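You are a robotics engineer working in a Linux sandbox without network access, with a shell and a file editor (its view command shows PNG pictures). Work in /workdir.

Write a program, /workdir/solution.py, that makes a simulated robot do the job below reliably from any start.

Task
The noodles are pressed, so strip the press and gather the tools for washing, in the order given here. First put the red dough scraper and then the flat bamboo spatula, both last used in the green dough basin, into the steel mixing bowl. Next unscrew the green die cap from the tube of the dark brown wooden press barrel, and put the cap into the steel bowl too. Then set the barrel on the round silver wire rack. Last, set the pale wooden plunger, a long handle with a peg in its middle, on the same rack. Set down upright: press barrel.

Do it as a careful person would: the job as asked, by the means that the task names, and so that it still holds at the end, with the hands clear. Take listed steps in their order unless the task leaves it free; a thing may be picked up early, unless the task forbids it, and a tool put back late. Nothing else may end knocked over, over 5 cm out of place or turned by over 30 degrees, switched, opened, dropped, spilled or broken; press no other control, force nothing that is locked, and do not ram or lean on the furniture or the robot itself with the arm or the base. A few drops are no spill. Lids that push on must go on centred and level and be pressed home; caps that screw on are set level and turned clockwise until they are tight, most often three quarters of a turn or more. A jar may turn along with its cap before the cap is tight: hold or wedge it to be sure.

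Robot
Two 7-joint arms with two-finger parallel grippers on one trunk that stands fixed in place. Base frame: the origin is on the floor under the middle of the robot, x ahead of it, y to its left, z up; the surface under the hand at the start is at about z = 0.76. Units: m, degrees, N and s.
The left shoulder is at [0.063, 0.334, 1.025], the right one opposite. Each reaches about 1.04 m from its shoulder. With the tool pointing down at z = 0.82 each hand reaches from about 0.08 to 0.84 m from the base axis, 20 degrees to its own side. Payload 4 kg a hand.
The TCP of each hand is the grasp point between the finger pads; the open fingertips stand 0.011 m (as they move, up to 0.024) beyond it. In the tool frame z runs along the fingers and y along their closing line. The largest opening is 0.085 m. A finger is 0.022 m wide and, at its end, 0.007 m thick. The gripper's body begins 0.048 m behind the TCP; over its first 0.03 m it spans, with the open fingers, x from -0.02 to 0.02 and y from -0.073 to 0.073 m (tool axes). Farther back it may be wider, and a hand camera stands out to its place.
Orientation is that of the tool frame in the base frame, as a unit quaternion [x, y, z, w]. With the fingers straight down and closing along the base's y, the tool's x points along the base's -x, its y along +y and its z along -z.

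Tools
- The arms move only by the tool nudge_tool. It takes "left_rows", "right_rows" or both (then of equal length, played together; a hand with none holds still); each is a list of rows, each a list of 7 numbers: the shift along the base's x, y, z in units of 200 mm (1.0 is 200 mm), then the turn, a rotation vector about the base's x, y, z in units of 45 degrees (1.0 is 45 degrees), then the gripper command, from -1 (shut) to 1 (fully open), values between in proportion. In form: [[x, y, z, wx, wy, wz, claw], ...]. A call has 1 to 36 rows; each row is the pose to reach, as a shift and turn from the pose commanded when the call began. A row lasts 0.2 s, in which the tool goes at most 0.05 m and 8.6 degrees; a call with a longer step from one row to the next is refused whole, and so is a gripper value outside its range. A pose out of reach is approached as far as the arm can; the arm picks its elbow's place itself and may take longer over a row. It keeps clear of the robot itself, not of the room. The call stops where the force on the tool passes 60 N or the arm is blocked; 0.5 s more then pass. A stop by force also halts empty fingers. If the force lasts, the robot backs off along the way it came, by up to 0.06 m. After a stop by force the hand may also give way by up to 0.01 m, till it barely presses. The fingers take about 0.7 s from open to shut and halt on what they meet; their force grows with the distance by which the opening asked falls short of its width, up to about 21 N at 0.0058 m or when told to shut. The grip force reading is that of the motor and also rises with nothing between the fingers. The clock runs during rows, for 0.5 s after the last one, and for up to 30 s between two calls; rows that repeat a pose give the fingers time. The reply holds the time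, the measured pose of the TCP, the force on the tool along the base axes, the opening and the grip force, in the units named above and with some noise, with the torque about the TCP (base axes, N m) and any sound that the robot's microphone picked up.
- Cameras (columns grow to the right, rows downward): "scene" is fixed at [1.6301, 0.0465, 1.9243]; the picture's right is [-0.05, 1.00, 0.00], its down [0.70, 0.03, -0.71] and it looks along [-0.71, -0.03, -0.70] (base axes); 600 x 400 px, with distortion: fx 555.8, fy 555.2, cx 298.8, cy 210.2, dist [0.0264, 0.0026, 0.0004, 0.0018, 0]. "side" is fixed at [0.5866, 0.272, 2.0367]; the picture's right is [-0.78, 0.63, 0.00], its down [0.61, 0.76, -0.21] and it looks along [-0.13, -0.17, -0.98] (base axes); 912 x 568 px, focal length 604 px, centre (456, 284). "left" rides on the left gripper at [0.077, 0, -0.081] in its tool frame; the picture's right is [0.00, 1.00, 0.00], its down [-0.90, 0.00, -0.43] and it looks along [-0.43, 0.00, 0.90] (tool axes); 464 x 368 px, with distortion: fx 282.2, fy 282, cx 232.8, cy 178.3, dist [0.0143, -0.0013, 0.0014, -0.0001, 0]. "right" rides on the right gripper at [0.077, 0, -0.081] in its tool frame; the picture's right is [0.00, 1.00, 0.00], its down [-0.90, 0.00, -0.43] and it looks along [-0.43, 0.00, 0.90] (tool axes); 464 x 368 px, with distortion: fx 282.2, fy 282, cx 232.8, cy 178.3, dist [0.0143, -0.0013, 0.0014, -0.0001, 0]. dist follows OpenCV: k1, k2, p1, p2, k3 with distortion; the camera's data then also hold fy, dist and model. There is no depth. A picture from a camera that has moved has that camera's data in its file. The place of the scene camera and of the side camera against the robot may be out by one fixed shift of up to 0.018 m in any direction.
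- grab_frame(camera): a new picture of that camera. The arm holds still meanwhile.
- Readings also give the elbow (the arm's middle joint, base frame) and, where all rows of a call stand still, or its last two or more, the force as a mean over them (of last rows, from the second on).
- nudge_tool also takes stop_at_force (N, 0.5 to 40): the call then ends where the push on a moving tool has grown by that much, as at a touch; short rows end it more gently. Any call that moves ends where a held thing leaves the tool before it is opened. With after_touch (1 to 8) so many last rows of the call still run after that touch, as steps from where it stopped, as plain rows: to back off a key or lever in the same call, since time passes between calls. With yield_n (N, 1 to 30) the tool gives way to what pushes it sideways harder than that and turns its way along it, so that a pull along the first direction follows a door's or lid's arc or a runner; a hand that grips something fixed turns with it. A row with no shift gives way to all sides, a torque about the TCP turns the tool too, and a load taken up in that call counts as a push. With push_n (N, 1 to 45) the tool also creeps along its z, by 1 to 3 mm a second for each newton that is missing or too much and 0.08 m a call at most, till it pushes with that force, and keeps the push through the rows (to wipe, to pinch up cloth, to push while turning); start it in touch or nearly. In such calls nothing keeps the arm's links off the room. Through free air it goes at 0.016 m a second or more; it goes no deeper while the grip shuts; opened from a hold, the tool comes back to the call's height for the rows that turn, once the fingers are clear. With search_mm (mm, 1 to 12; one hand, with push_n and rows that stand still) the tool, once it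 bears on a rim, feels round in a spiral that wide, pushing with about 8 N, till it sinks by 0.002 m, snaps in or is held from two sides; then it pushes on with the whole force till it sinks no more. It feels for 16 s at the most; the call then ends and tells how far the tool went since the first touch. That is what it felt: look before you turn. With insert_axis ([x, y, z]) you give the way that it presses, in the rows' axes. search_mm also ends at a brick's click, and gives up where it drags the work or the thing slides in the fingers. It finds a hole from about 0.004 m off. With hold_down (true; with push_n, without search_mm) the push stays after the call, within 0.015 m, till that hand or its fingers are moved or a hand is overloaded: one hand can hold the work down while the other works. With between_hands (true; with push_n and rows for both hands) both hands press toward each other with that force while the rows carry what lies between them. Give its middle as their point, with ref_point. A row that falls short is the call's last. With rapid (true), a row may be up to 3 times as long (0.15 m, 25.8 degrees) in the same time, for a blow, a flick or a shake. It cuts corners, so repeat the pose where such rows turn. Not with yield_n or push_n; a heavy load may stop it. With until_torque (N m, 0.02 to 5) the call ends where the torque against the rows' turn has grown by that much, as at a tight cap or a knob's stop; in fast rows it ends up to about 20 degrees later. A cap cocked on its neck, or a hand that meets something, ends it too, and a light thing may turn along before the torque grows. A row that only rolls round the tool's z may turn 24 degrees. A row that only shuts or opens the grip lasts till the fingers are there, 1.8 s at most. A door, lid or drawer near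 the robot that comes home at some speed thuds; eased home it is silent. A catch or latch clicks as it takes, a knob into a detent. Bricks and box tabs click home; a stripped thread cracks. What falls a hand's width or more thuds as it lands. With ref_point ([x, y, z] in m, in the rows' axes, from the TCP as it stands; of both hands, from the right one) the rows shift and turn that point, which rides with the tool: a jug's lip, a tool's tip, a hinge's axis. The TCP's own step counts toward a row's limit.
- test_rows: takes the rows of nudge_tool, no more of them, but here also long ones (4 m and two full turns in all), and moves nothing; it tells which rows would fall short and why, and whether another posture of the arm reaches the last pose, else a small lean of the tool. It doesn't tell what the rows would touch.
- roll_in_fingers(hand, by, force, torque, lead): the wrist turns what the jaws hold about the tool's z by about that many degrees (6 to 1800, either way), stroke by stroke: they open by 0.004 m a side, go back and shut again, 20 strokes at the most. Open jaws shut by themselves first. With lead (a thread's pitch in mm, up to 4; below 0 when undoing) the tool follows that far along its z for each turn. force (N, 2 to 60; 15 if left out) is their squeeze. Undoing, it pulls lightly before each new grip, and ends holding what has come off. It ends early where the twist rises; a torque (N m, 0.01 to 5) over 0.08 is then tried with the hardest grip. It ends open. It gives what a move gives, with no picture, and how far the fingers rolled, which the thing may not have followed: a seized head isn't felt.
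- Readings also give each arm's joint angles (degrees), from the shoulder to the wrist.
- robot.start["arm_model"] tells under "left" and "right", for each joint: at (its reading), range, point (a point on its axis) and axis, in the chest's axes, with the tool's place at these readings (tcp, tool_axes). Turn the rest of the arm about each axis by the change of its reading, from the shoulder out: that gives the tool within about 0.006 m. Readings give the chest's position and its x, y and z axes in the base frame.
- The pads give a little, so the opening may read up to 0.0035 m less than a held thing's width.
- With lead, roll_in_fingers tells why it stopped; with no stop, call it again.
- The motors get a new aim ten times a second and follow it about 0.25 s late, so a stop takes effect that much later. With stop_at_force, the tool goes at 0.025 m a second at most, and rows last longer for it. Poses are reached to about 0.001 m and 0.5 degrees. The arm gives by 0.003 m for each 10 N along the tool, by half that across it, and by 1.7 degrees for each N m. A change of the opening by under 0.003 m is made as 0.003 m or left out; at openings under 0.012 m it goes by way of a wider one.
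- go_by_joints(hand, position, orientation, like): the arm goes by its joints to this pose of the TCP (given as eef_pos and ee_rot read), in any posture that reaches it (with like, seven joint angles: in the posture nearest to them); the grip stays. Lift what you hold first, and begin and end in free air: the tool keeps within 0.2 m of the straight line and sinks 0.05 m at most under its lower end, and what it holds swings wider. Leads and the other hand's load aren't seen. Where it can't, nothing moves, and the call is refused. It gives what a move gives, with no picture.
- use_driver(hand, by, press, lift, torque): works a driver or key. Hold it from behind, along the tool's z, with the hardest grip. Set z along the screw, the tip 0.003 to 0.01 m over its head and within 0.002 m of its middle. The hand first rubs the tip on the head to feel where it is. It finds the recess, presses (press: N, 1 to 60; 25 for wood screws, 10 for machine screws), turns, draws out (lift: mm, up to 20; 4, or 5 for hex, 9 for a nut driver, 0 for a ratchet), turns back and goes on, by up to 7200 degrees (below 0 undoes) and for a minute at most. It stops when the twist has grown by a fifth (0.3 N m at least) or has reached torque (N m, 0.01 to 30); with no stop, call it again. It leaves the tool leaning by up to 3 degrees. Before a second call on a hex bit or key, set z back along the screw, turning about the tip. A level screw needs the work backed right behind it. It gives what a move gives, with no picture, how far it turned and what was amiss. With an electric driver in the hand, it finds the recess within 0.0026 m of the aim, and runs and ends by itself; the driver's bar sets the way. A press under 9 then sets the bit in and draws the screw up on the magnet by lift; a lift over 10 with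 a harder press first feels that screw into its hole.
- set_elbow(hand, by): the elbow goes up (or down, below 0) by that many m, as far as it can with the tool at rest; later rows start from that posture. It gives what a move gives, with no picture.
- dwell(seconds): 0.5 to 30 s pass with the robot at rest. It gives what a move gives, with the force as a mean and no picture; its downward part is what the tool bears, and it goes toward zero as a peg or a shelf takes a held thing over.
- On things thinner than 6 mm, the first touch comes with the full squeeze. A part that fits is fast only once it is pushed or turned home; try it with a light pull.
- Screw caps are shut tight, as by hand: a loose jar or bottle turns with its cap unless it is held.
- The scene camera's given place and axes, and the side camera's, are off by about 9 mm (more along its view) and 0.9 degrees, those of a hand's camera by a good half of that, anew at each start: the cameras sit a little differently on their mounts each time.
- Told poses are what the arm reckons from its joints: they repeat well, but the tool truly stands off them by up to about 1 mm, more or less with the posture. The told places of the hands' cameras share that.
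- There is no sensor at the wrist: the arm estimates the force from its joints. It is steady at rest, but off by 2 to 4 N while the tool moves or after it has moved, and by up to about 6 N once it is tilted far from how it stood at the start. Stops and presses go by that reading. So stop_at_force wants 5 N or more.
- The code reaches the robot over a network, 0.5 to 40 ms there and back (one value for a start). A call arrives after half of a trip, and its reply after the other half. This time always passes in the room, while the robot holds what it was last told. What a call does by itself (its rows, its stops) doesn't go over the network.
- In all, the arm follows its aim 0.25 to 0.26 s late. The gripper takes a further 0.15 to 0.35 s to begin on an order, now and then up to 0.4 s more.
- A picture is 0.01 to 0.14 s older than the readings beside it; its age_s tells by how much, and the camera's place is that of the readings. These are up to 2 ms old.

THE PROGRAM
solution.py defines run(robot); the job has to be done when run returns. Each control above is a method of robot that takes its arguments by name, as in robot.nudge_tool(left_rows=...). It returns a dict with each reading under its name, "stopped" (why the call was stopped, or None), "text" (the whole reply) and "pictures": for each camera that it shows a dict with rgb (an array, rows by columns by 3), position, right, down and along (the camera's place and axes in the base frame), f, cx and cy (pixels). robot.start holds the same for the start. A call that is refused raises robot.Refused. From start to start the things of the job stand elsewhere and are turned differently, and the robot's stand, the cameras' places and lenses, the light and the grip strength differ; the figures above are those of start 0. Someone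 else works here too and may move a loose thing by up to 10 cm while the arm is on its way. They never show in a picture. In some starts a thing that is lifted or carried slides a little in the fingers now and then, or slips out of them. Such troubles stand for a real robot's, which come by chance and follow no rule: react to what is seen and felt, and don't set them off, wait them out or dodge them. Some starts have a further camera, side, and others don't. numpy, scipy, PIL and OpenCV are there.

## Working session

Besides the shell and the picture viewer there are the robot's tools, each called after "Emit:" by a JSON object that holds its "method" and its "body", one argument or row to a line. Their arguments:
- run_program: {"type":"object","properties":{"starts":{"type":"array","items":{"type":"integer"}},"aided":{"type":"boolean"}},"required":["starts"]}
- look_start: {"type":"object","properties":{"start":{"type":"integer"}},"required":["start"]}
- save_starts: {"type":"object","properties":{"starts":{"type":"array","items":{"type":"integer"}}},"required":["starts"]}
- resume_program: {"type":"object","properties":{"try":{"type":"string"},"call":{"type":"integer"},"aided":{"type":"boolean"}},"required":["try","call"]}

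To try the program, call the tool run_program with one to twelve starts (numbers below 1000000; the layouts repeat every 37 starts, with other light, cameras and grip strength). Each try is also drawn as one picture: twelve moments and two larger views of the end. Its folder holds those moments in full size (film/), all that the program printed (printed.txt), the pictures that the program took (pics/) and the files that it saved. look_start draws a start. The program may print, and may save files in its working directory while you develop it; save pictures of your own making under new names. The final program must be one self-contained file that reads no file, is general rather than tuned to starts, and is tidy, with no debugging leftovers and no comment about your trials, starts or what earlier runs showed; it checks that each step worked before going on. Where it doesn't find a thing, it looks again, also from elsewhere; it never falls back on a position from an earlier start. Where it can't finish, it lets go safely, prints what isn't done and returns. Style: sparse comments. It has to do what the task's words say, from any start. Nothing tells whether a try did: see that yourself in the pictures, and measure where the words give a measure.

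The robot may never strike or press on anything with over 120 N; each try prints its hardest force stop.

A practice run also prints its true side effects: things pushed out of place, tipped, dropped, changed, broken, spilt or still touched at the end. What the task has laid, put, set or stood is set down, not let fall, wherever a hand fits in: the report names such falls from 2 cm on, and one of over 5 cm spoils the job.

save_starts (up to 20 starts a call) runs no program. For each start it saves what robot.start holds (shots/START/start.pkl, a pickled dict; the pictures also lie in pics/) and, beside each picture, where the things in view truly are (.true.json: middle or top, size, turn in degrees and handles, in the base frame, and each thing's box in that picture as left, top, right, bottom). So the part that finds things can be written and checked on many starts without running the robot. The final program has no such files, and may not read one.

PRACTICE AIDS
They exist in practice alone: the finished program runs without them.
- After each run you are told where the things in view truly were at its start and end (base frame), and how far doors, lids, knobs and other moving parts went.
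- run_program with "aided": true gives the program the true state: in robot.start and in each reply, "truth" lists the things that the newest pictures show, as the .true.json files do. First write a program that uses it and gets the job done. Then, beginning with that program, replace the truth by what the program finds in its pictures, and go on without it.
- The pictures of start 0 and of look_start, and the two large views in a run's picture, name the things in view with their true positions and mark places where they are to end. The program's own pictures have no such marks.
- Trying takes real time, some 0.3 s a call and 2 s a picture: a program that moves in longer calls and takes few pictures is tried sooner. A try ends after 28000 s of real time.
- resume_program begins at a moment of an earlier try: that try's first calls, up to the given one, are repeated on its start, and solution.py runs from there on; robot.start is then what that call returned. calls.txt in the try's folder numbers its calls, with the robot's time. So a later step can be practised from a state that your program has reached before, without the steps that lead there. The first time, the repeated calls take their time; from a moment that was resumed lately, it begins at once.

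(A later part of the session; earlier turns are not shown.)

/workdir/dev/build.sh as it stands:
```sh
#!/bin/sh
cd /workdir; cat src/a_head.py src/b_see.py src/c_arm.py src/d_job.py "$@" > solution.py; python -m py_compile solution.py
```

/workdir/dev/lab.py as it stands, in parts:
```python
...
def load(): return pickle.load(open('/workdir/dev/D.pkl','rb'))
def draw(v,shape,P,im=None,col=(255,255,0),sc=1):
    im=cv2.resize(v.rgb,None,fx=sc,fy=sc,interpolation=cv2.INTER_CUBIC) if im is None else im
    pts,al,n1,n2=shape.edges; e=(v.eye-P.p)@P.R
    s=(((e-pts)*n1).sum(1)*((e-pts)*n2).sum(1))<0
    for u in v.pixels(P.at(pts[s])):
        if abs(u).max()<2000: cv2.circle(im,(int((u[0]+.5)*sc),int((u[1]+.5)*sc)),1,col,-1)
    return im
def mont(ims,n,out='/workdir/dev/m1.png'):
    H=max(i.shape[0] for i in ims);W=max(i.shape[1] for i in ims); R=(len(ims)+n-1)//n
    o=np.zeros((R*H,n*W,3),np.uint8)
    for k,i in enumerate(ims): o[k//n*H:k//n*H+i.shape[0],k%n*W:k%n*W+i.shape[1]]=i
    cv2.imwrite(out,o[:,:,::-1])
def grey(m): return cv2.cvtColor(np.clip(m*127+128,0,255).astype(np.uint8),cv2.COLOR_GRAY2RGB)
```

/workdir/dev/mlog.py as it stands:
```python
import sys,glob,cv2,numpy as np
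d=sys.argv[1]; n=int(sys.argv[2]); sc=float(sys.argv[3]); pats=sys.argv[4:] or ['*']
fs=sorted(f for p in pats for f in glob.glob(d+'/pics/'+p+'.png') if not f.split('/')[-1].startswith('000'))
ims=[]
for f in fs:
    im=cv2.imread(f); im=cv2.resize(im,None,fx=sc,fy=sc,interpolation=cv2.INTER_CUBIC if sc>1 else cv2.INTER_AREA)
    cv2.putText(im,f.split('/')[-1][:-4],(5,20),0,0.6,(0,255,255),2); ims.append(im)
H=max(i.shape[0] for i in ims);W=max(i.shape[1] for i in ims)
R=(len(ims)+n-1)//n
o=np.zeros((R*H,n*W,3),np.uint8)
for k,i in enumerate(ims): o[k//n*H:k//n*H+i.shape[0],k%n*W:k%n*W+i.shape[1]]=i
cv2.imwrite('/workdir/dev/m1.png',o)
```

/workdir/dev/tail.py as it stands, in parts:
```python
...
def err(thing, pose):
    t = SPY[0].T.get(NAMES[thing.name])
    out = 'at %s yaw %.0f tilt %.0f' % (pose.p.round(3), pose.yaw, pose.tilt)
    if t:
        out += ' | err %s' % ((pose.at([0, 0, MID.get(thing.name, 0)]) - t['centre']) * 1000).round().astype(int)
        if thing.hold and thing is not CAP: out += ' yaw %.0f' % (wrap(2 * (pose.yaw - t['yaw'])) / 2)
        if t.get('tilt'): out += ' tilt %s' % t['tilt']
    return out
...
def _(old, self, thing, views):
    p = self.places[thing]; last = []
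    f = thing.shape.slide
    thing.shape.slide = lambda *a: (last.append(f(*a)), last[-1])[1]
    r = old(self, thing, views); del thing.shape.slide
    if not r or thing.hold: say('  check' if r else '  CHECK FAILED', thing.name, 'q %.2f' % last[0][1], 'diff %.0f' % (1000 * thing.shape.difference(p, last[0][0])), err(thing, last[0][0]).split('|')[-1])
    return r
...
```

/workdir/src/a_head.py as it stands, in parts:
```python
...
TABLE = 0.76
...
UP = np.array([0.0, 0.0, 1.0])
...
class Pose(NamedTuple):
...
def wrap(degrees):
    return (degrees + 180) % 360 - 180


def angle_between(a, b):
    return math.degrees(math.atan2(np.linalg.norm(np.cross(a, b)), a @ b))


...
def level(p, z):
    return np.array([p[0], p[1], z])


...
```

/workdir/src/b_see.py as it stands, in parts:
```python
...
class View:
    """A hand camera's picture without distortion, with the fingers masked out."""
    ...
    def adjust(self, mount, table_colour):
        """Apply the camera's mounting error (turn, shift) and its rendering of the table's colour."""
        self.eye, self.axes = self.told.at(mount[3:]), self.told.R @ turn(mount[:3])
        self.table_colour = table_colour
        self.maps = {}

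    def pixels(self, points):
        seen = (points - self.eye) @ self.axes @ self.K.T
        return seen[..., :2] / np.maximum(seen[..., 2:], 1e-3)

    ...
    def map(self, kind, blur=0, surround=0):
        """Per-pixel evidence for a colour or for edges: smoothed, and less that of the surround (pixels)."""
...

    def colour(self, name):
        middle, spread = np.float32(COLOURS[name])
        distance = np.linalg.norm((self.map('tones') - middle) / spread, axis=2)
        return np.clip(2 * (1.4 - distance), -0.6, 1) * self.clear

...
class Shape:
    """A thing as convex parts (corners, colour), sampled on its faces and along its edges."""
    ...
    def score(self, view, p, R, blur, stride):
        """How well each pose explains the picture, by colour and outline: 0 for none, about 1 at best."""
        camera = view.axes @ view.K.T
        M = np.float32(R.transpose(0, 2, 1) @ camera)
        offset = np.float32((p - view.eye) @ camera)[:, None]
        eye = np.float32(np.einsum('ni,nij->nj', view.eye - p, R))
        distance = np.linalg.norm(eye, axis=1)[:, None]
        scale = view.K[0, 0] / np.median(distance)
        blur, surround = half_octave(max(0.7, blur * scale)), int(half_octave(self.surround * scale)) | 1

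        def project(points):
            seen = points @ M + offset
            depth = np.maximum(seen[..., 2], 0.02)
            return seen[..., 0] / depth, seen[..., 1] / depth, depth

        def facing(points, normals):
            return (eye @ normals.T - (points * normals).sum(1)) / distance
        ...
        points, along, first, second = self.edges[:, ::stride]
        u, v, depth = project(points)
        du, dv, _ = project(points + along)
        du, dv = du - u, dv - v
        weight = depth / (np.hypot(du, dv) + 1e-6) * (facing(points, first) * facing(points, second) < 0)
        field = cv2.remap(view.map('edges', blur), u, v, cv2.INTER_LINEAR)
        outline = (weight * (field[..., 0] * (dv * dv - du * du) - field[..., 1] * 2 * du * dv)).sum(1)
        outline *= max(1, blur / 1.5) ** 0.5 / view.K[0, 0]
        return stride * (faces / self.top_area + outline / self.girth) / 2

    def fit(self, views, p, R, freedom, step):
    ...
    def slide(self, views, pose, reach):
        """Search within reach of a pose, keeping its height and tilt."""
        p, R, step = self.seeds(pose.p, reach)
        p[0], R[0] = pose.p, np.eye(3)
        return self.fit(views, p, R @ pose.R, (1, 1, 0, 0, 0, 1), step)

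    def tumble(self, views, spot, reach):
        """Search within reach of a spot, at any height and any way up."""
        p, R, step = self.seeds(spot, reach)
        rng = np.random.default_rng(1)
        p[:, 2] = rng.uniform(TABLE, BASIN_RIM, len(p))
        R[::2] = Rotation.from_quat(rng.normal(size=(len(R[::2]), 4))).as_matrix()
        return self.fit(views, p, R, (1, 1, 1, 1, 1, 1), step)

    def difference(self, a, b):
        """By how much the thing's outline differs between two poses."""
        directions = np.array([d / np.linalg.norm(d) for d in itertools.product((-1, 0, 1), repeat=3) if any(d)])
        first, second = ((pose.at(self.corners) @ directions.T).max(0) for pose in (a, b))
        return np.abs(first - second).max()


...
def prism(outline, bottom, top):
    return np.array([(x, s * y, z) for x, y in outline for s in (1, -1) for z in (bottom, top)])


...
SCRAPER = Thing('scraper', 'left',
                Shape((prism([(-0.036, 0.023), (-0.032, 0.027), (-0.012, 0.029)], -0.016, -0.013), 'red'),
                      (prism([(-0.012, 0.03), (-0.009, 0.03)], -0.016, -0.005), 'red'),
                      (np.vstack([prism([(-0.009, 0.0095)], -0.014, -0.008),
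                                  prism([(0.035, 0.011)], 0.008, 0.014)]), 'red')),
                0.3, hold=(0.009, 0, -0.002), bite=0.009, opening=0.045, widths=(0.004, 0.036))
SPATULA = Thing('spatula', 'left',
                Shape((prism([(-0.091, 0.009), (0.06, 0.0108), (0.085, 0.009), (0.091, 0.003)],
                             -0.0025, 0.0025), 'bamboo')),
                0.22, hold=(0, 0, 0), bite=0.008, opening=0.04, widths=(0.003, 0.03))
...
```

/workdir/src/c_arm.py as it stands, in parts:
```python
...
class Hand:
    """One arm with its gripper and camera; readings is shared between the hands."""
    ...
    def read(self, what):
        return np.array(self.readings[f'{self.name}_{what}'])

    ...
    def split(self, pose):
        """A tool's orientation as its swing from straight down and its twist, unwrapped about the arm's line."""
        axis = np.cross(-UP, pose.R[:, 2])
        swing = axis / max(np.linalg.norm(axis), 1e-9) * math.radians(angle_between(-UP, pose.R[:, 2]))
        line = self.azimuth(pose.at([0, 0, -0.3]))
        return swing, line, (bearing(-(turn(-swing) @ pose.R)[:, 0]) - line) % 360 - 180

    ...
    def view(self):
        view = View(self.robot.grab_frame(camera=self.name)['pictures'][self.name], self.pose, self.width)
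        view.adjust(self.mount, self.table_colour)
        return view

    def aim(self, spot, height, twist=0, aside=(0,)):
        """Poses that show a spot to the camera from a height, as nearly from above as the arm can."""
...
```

```bash
cd /workdir; cat >> dev/lab.py <<'EOF'
def readlog(run):
    out=[]
    f=open(glob.glob(f'/workdir/runs/{run}*/log.pkl')[0] if '/' not in str(run) else run+'/log.pkl','rb')
    while True:
        try: out.append(pickle.load(f))
        except EOFError: return out
def logview(e,cal=None):
    v=View(e['pic'],Pose(*e['pose']),e['width']); m,w=(e['mount'],e['white']) if cal is None else cal[e['cam']]
    v.adjust(m,w); return v
def crop(v,im,p,half,sc=2):
    u=v.pixels(np.array(p,float)).round().astype(int); im=cv2.copyMakeBorder(im,half,half,half,half,0)
    u=np.clip(u,0,[v.rgb.shape[1],v.rgb.shape[0]])
    return cv2.resize(im[u[1]:u[1]+2*half,u[0]:u[0]+2*half],None,fx=sc,fy=sc,interpolation=cv2.INTER_CUBIC)
EOF
cat > dev/t12.py <<'EOF'
exec(open('/workdir/dev/lab.py').read())
L=readlog('009'); ims=[]
for e in L:
    if e['n'] in (56,58,60,62,66,169):
        v=logview(e); p=e['truth']['bamboo spatula']['centre']
        print(e['n'],e['tag'],v.eye,e['truth']['bamboo spatula'])
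        ims+=[crop(v,v.rgb,p,130,1.5),crop(v,grey(v.map('bamboo')),p,130,1.5)]
mont(ims,4)
EOF
python dev/t12.py
```

```text
56 ['repeat', '<lambda>', 'tool_to_bowl', 'locate'] [0.381 0.558 1.288] {'name': 'bamboo spatula', 'centre': [0.307, 0.461, 0.855], 'size': [0.182, 0.022, 0.005], 'yaw': 99.0, 'tilt': 7, 'foot_top_z': [0.85, 0.859]}
58 ['repeat', '<lambda>', 'tool_to_bowl', 'locate'] [0.431 0.448 1.288] {'name': 'bamboo spatula', 'centre': [0.307, 0.461, 0.855], 'size': [0.182, 0.022, 0.005], 'yaw': 99.0, 'tilt': 7, 'foot_top_z': [0.85, 0.859]}
60 ['repeat', '<lambda>', 'tool_to_bowl', 'locate'] [0.285 0.505 1.137] {'name': 'bamboo spatula', 'centre': [0.307, 0.461, 0.855], 'size': [0.182, 0.022, 0.005], 'yaw': 99.0, 'tilt': 7, 'foot_top_z': [0.85, 0.859]}
62 ['repeat', '<lambda>', 'tool_to_bowl', 'locate'] [0.337 0.396 1.138] {'name': 'bamboo spatula', 'centre': [0.307, 0.461, 0.855], 'size': [0.182, 0.022, 0.005], 'yaw': 99.0, 'tilt': 7, 'foot_top_z': [0.85, 0.859]}
66 ['repeat', '<lambda>', 'tool_to_bowl', 'pick'] [0.296 0.537 0.995] {'name': 'bamboo spatula', 'centre': [0.307, 0.461, 0.855], 'size': [0.182, 0.022, 0.005], 'yaw': 99.0, 'tilt': 7, 'foot_top_z': [0.85, 0.859]}
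169 ['repeat', '<lambda>', 'tool_to_bowl', 'locate'] [0.348 0.098 1.139] {'name': 'bamboo spatula', 'centre': [0.376, 0.164, 0.805], 'size': [0.182, 0.022, 0.005], 'yaw': 88.0, 'tilt': 13, 'foot_top_z': [0.794, 0.817]}
```

View /workdir/dev/m1.png

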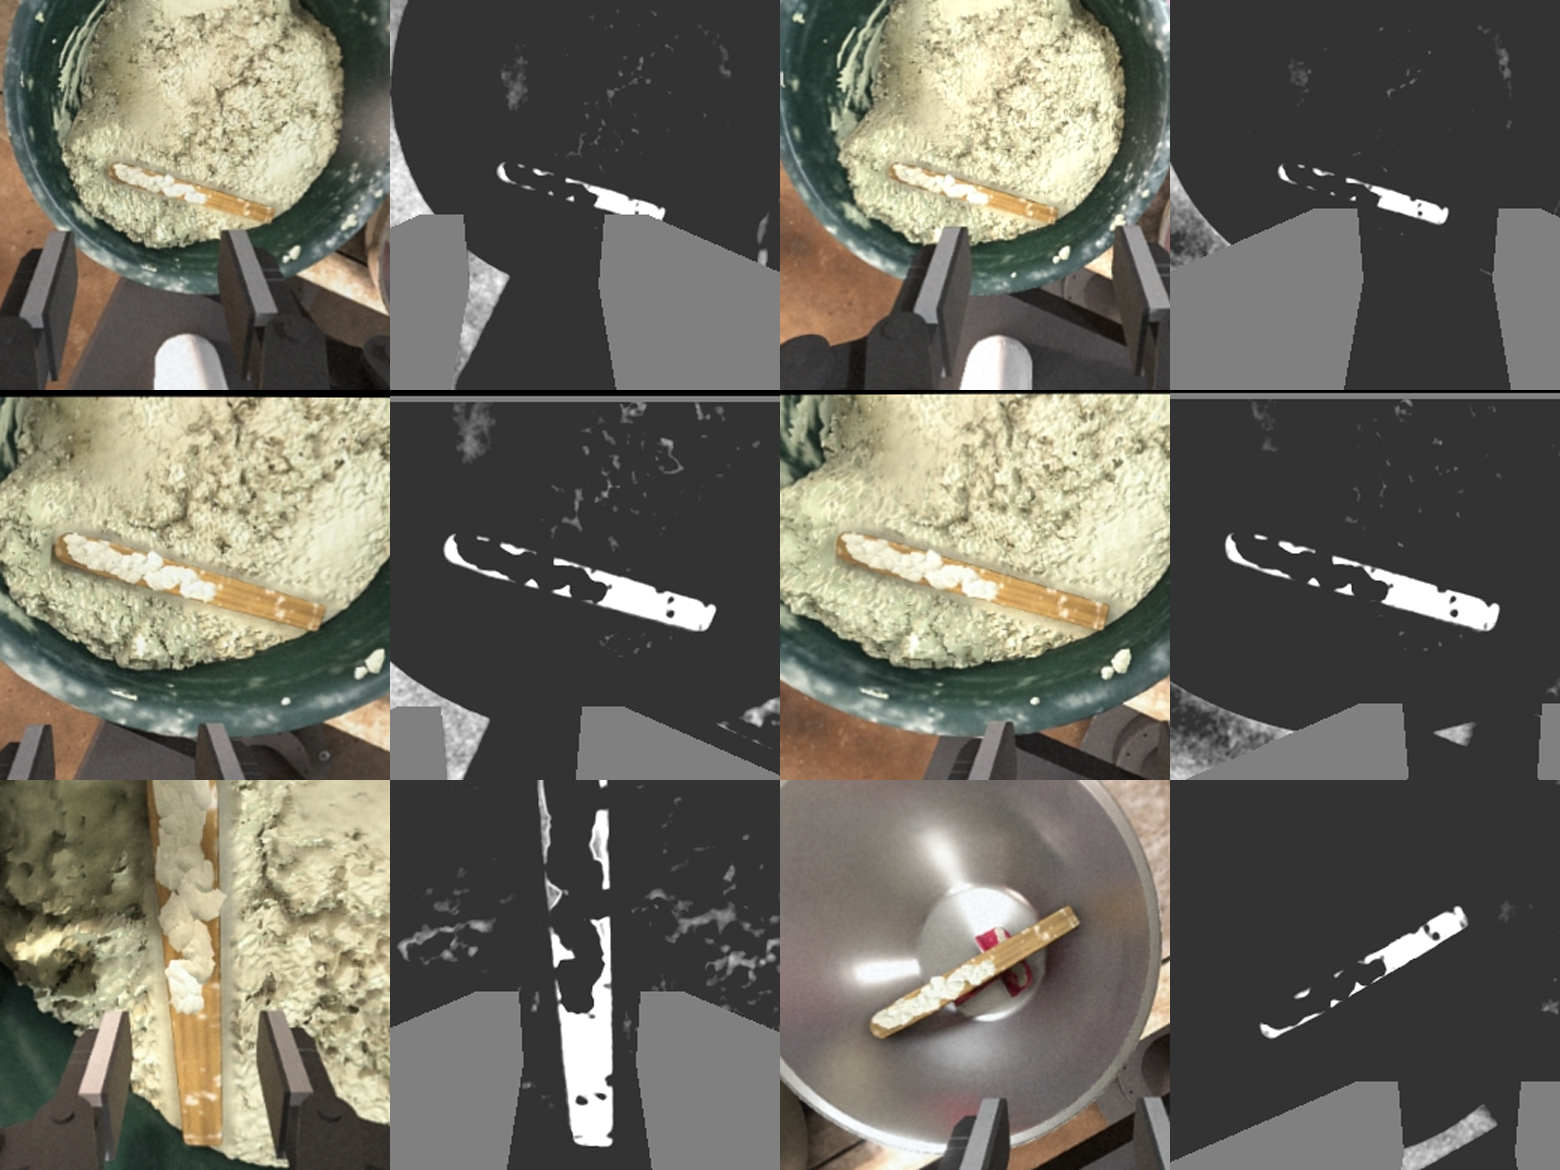

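```bash
cd /workdir; cat > dev/t12.py <<'EOF'
exec(open('/workdir/dev/lab.py').read())
L=readlog('009'); ims=[]
for e in L:
    if e['n'] in (28,32,34,38,52,54):
        v=logview(e); p=e['truth']['dough scraper']['centre']
        h=int(0.06*282/np.linalg.norm(v.eye-p))
        ims+=[crop(v,v.rgb,p,h,180/h),crop(v,grey(v.map('red')),p,h,180/h)]
mont(ims,4)
EOF
python dev/t12.py
```

```text
(no output)
```

View /workdir/dev/m1.png

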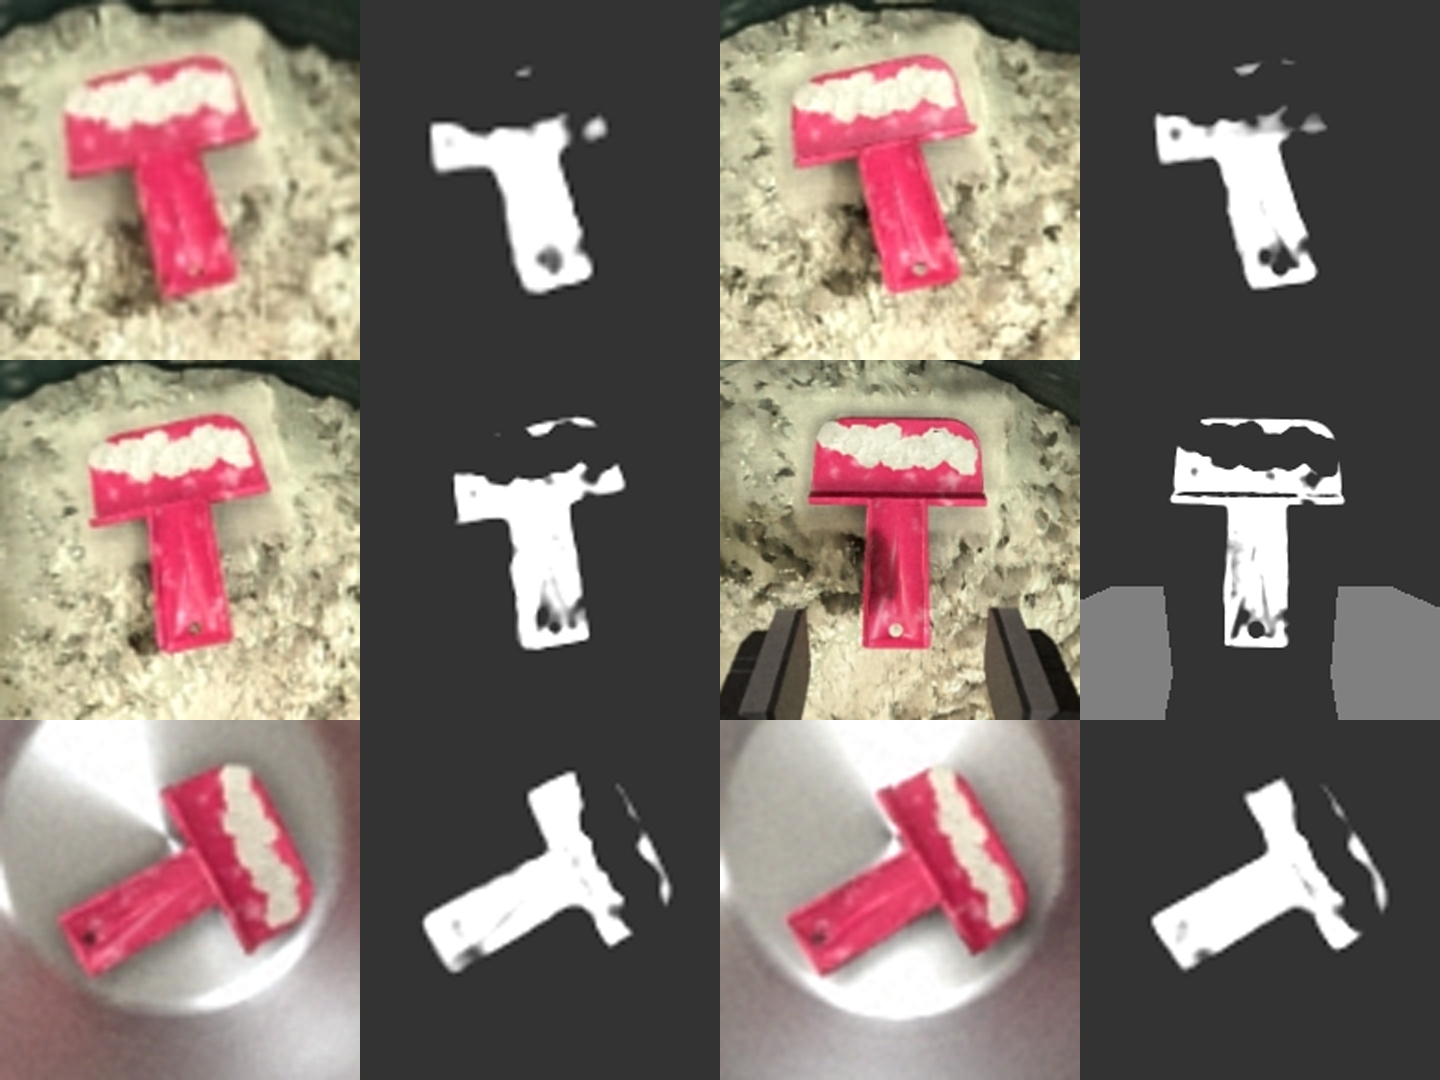

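```bash
cd /workdir; python - <<'EOF'
s=open('src/b_see.py').read()
s=s.replace("""    def colour(self, name):
        middle, spread""","""    def colour(self, name):
        if name.startswith('doughy '):
            return np.maximum(self.map(name.split()[1]), 0)
        middle, spread""")
s=s.replace("""        scale = view.K[0, 0] / np.median(distance)
""","""        scale, nearness = view.K[0, 0] / np.median(distance), np.median(distance) / distance[:, 0]
""")
s=s.replace("""        return stride * (faces / self.top_area + outline / self.girth) / 2
""","""        return stride * nearness * (nearness * faces / self.top_area + outline / self.girth) / 2
""")
s=s.replace("""(-0.012, 0.029)], -0.016, -0.013), 'red'),""","""(-0.012, 0.029)], -0.016, -0.013), 'doughy red'),""")
s=s.replace("""                Shape((prism([(-0.091, 0.009), (0.06, 0.0108), (0.085, 0.009), (0.091, 0.003)],
                             -0.0025, 0.0025), 'bamboo')),""","""                Shape((prism([(-0.091, 0.009), (-0.015, 0.01)], -0.0025, 0.0025), 'bamboo'),
                      (prism([(-0.015, 0.01), (0.06, 0.0108), (0.085, 0.009), (0.091, 0.003)],
                             -0.0025, 0.0025), 'doughy bamboo')),""")
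open('src/b_see.py','w').write(s)
EOF
cat > dev/t13.py <<'EOF'
exec(open('/workdir/dev/lab.py').read())
L=readlog('009'); ims=[]
by={e['n']:e for e in L}
def rep(S,name,ns,reach):
    V=[logview(by[n]) for n in ns]; t=by[ns[0]]['truth'][name]
    t0=time.time(); P,q=S.shape.tumble(V,np.array(t['centre'])+[.02,-.01,0],reach)
    print(name[-7:],ns,'q %.2f'%q,((P.p-t['centre'])*1000).round(),'yaw %.0f'%wrap(P.yaw-t['yaw']),'tilt %.0f'%P.tilt,t.get('tilt'),'pitch %.0f'%math.degrees(math.asin(P.R[2,0])),'t %.1f'%(time.time()-t0))
    ims.append(draw(V[0],S.shape,P)); return P
print([(e['n'],e['tag'][-1]) for e in L])
for ns in ((28,30),(32,34),(52,54)): rep(SCRAPER,'dough scraper',ns,.2 if ns[0]==28 else .13)
rep(SPATULA,'bamboo spatula',(56,58),.2)
for a,b,c in ((60,62,66),(70,72,76),(80,82,0),(84,86,90),(94,96,100),(104,106,110),(114,116,0),(167,169,0)):
    P=rep(SPATULA,'bamboo spatula',(a,b),.13)
    if c:
        Q,q=SPATULA.shape.slide([logview(by[c])],P,.11); print('    check q %.2f'%q,((Q.p-by[c]['truth']['bamboo spatula']['centre'])*1000).round(), 'diff %.0f'%(1000*SPATULA.shape.difference(P,Q)))
rep(SPATULA,'bamboo spatula',(60,62,66),.13)
mont([cv2.resize(i,None,fx=.8,fy=.8,interpolation=cv2.INTER_AREA) for i in ims],4)
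EOF
python dev/t13.py
```

```text
[(6, 'survey'), (8, 'survey'), (10, 'survey'), (12, 'survey'), (15, 'survey'), (17, 'survey'), (19, 'survey'), (21, 'survey'), (23, 'survey'), (25, 'survey'), (28, 'locate'), (30, 'locate'), (32, 'locate'), (34, 'locate'), (38, 'pick'), (44, 'put_in_bowl'), (52, 'locate'), (54, 'locate'), (56, 'locate'), (58, 'locate'), (60, 'locate'), (62, 'locate'), (66, 'pick'), (70, 'locate'), (72, 'locate'), (76, 'pick'), (80, 'locate'), (82, 'locate'), (84, 'locate'), (86, 'locate'), (90, 'pick'), (94, 'locate'), (96, 'locate'), (100, 'pick'), (104, 'locate'), (106, 'locate'), (110, 'pick'), (114, 'locate'), (116, 'locate'), (118, 'locate'), (120, 'locate'), (124, 'pick'), (128, 'locate'), (130, 'locate'), (132, 'locate'), (134, 'locate'), (138, 'pick'), (142, 'locate'), (144, 'locate'), (148, 'pick'), (155, 'put_in_bowl'), (167, 'locate'), (169, 'locate'), (172, 'locate'), (174, 'locate'), (178, 'pick'), (190, 'locate'), (192, 'locate'), (198, 'unscrew'), (203, 'unscrew'), (216, 'put_in_bowl'), (226, 'locate'), (228, 'locate'), (230, 'locate'), (232, 'locate'), (234, 'locate'), (238, 'pick'), (248, 'locate'), (250, 'locate'), (252, 'locate'), (256, 'pick'), (268, 'locate'), (270, 'locate'), (272, 'locate'), (274, 'locate'), (276, 'locate'), (280, 'pick'), (292, 'locate'), (294, 'locate'), (296, 'locate'), (300, 'pick'), (313, 'locate'), (315, 'locate')]
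scraper (28, 30) q 0.56 [  2.   2. -19.] yaw -1 tilt 132 0 pitch 48 t 0.5
scraper (32, 34) q 0.60 [ 1.  3. -0.] yaw 0 tilt 4 0 pitch 3 t 0.4
scraper (52, 54) q 0.68 [ 4. -1. -7.] yaw 2 tilt 160 32 pitch 19 t 0.4
spatula (56, 58) q 0.40 [ 4. -1.  7.] yaw -4 tilt 19 7 pitch 12 t 0.3
spatula (60, 62) q 0.46 [ 1.  2. -2.] yaw -0 tilt 161 7 pitch 3 t 0.3
    check q 0.48 [-1.  2. -2.] diff 2
spatula (70, 72) q 0.47 [ 1.  3. -2.] yaw -0 tilt 169 7 pitch 1 t 0.3
    check q 0.37 [-2.  5. -2.] diff 5
spatula (80, 82) q 0.42 [ 4. -9. -1.] yaw -0 tilt 157 7 pitch 11 t 0.3
spatula (84, 86) q 0.45 [2. 1. 4.] yaw -1 tilt 13 7 pitch 6 t 0.3
    check q 0.44 [-1.  2.  4.] diff 4
spatula (94, 96) q 0.43 [ 3. -6. -2.] yaw -0 tilt 148 7 pitch 12 t 0.3
    check q 0.39 [-1.  2. -2.] diff 9
spatula (104, 106) q 0.45 [ 2. -5. -0.] yaw -0 tilt 164 7 pitch 11 t 0.3
    check q 0.45 [  4. -10.  -0.] diff 5
spatula (114, 116) q 0.47 [ 1.  3. -1.] yaw -0 tilt 164 7 pitch 1 t 0.3
spatula (167, 169) q 0.53 [ 3. -0. -1.] yaw 0 tilt 12 13 pitch 6 t 0.3
spatula (60, 62, 66) q 0.41 [-0.  2.  0.] yaw 1 tilt 12 7 pitch 4 t 0.5
```

```bash
cd /workdir; cat > dev/t14.py <<'EOF'
exec(open('/workdir/dev/lab.py').read())
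exec(open('/workdir/src/c_arm.py').read())
class Rb: pass
for s in (0,7,20):
    r=Rb(); r.start=pickle.load(open(f'shots/{s}/start.pkl','rb')); print(r.start['chest position'], r.start['arm_model']['left']['range'])
for name in ('left','right'):
    h=Hand(r,name,dict(r.start))
    for spot in ((.62,-.1),(.62,0),(.65,.05),(.6,.05),(.68,.1),(.9,-.12)):
      for H in (1.13,1.28):
        out=[]
        for tw in (70,50,0,-50,-70):
            p=h.aim(level(spot,TABLE),H,tw); out.append(round(angle_between(p[0].R[:,2],-UP)) if p else None)
        print(name,spot,H,out)
EOF
python dev/t14.py; python dev/mlog.py runs/009_start0 4 0.8 '00[1-9]*' '010*'; ls runs/009_start0/pics | head -20
```

```text
[-0.0001, 0.0, 1.0248] [[-175.0, 175.0], [-126.0, 126.0], [-175.0, 175.0], [2.0, 145.0], [-175.0, 175.0], [-117.0, 117.0], [-175.0, 175.0]]
[0.0, -0.0001, 1.0247] [[-175.0, 175.0], [-126.0, 126.0], [-175.0, 175.0], [2.0, 145.0], [-175.0, 175.0], [-117.0, 117.0], [-175.0, 175.0]]
[-0.0002, -0.0001, 1.0247] [[-175.0, 175.0], [-126.0, 126.0], [-175.0, 175.0], [2.0, 145.0], [-175.0, 175.0], [-117.0, 117.0], [-175.0, 175.0]]
left (0.62, -0.1) 1.13 [None, 15, 15, 15, None]
left (0.62, -0.1) 1.28 [None, 30, 30, 30, None]
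left (0.62, 0) 1.13 [15, 15, 15, 15, 15]
left (0.62, 0) 1.28 [None, 30, 15, 30, None]
left (0.65, 0.05) 1.13 [15, 15, 15, 15, 15]
left (0.65, 0.05) 1.28 [None, 30, 15, 30, None]
left (0.6, 0.05) 1.13 [15, 15, 15, 15, 15]
left (0.6, 0.05) 1.28 [None, 15, 15, 15, None]
left (0.68, 0.1) 1.13 [15, 15, 15, 15, 15]
left (0.68, 0.1) 1.28 [None, 30, 15, 30, None]
left (0.9, -0.12) 1.13 [None, None, 45, None, None]
left (0.9, -0.12) 1.28 [None, None, 45, None, None]
right (0.62, -0.1) 1.13 [15, 15, 15, 15, 15]
right (0.62, -0.1) 1.28 [None, 15, 15, 15, None]
right (0.62, 0) 1.13 [15, 15, 15, 15, 15]
right (0.62, 0) 1.28 [None, 30, 15, 30, None]
right (0.65, 0.05) 1.13 [None, 15, 15, 15, None]
right (0.65, 0.05) 1.28 [None, 30, 30, 30, None]
right (0.6, 0.05) 1.13 [15, 15, 15, 15, 15]
right (0.6, 0.05) 1.28 [None, 30, 15, 30, None]
right (0.68, 0.1) 1.13 [None, 30, 15, 30, None]
right (0.68, 0.1) 1.28 [None, 45, 30, 45, None]
right (0.9, -0.12) 1.13 [None, 55, 30, 45, None]
right (0.9, -0.12) 1.28 [None, None, 30, None, None]
000_left.json
000_left.png
000_right.json
000_right.png
000_scene.json
000_scene.png
000_side.json
000_side.png
008_left.json
008_left.png
011_left.json
011_left.png
013_left.json
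013_left.png
015_left.json
015_left.png
019_right.json
019_right.png
022_right.json
022_right.png
```

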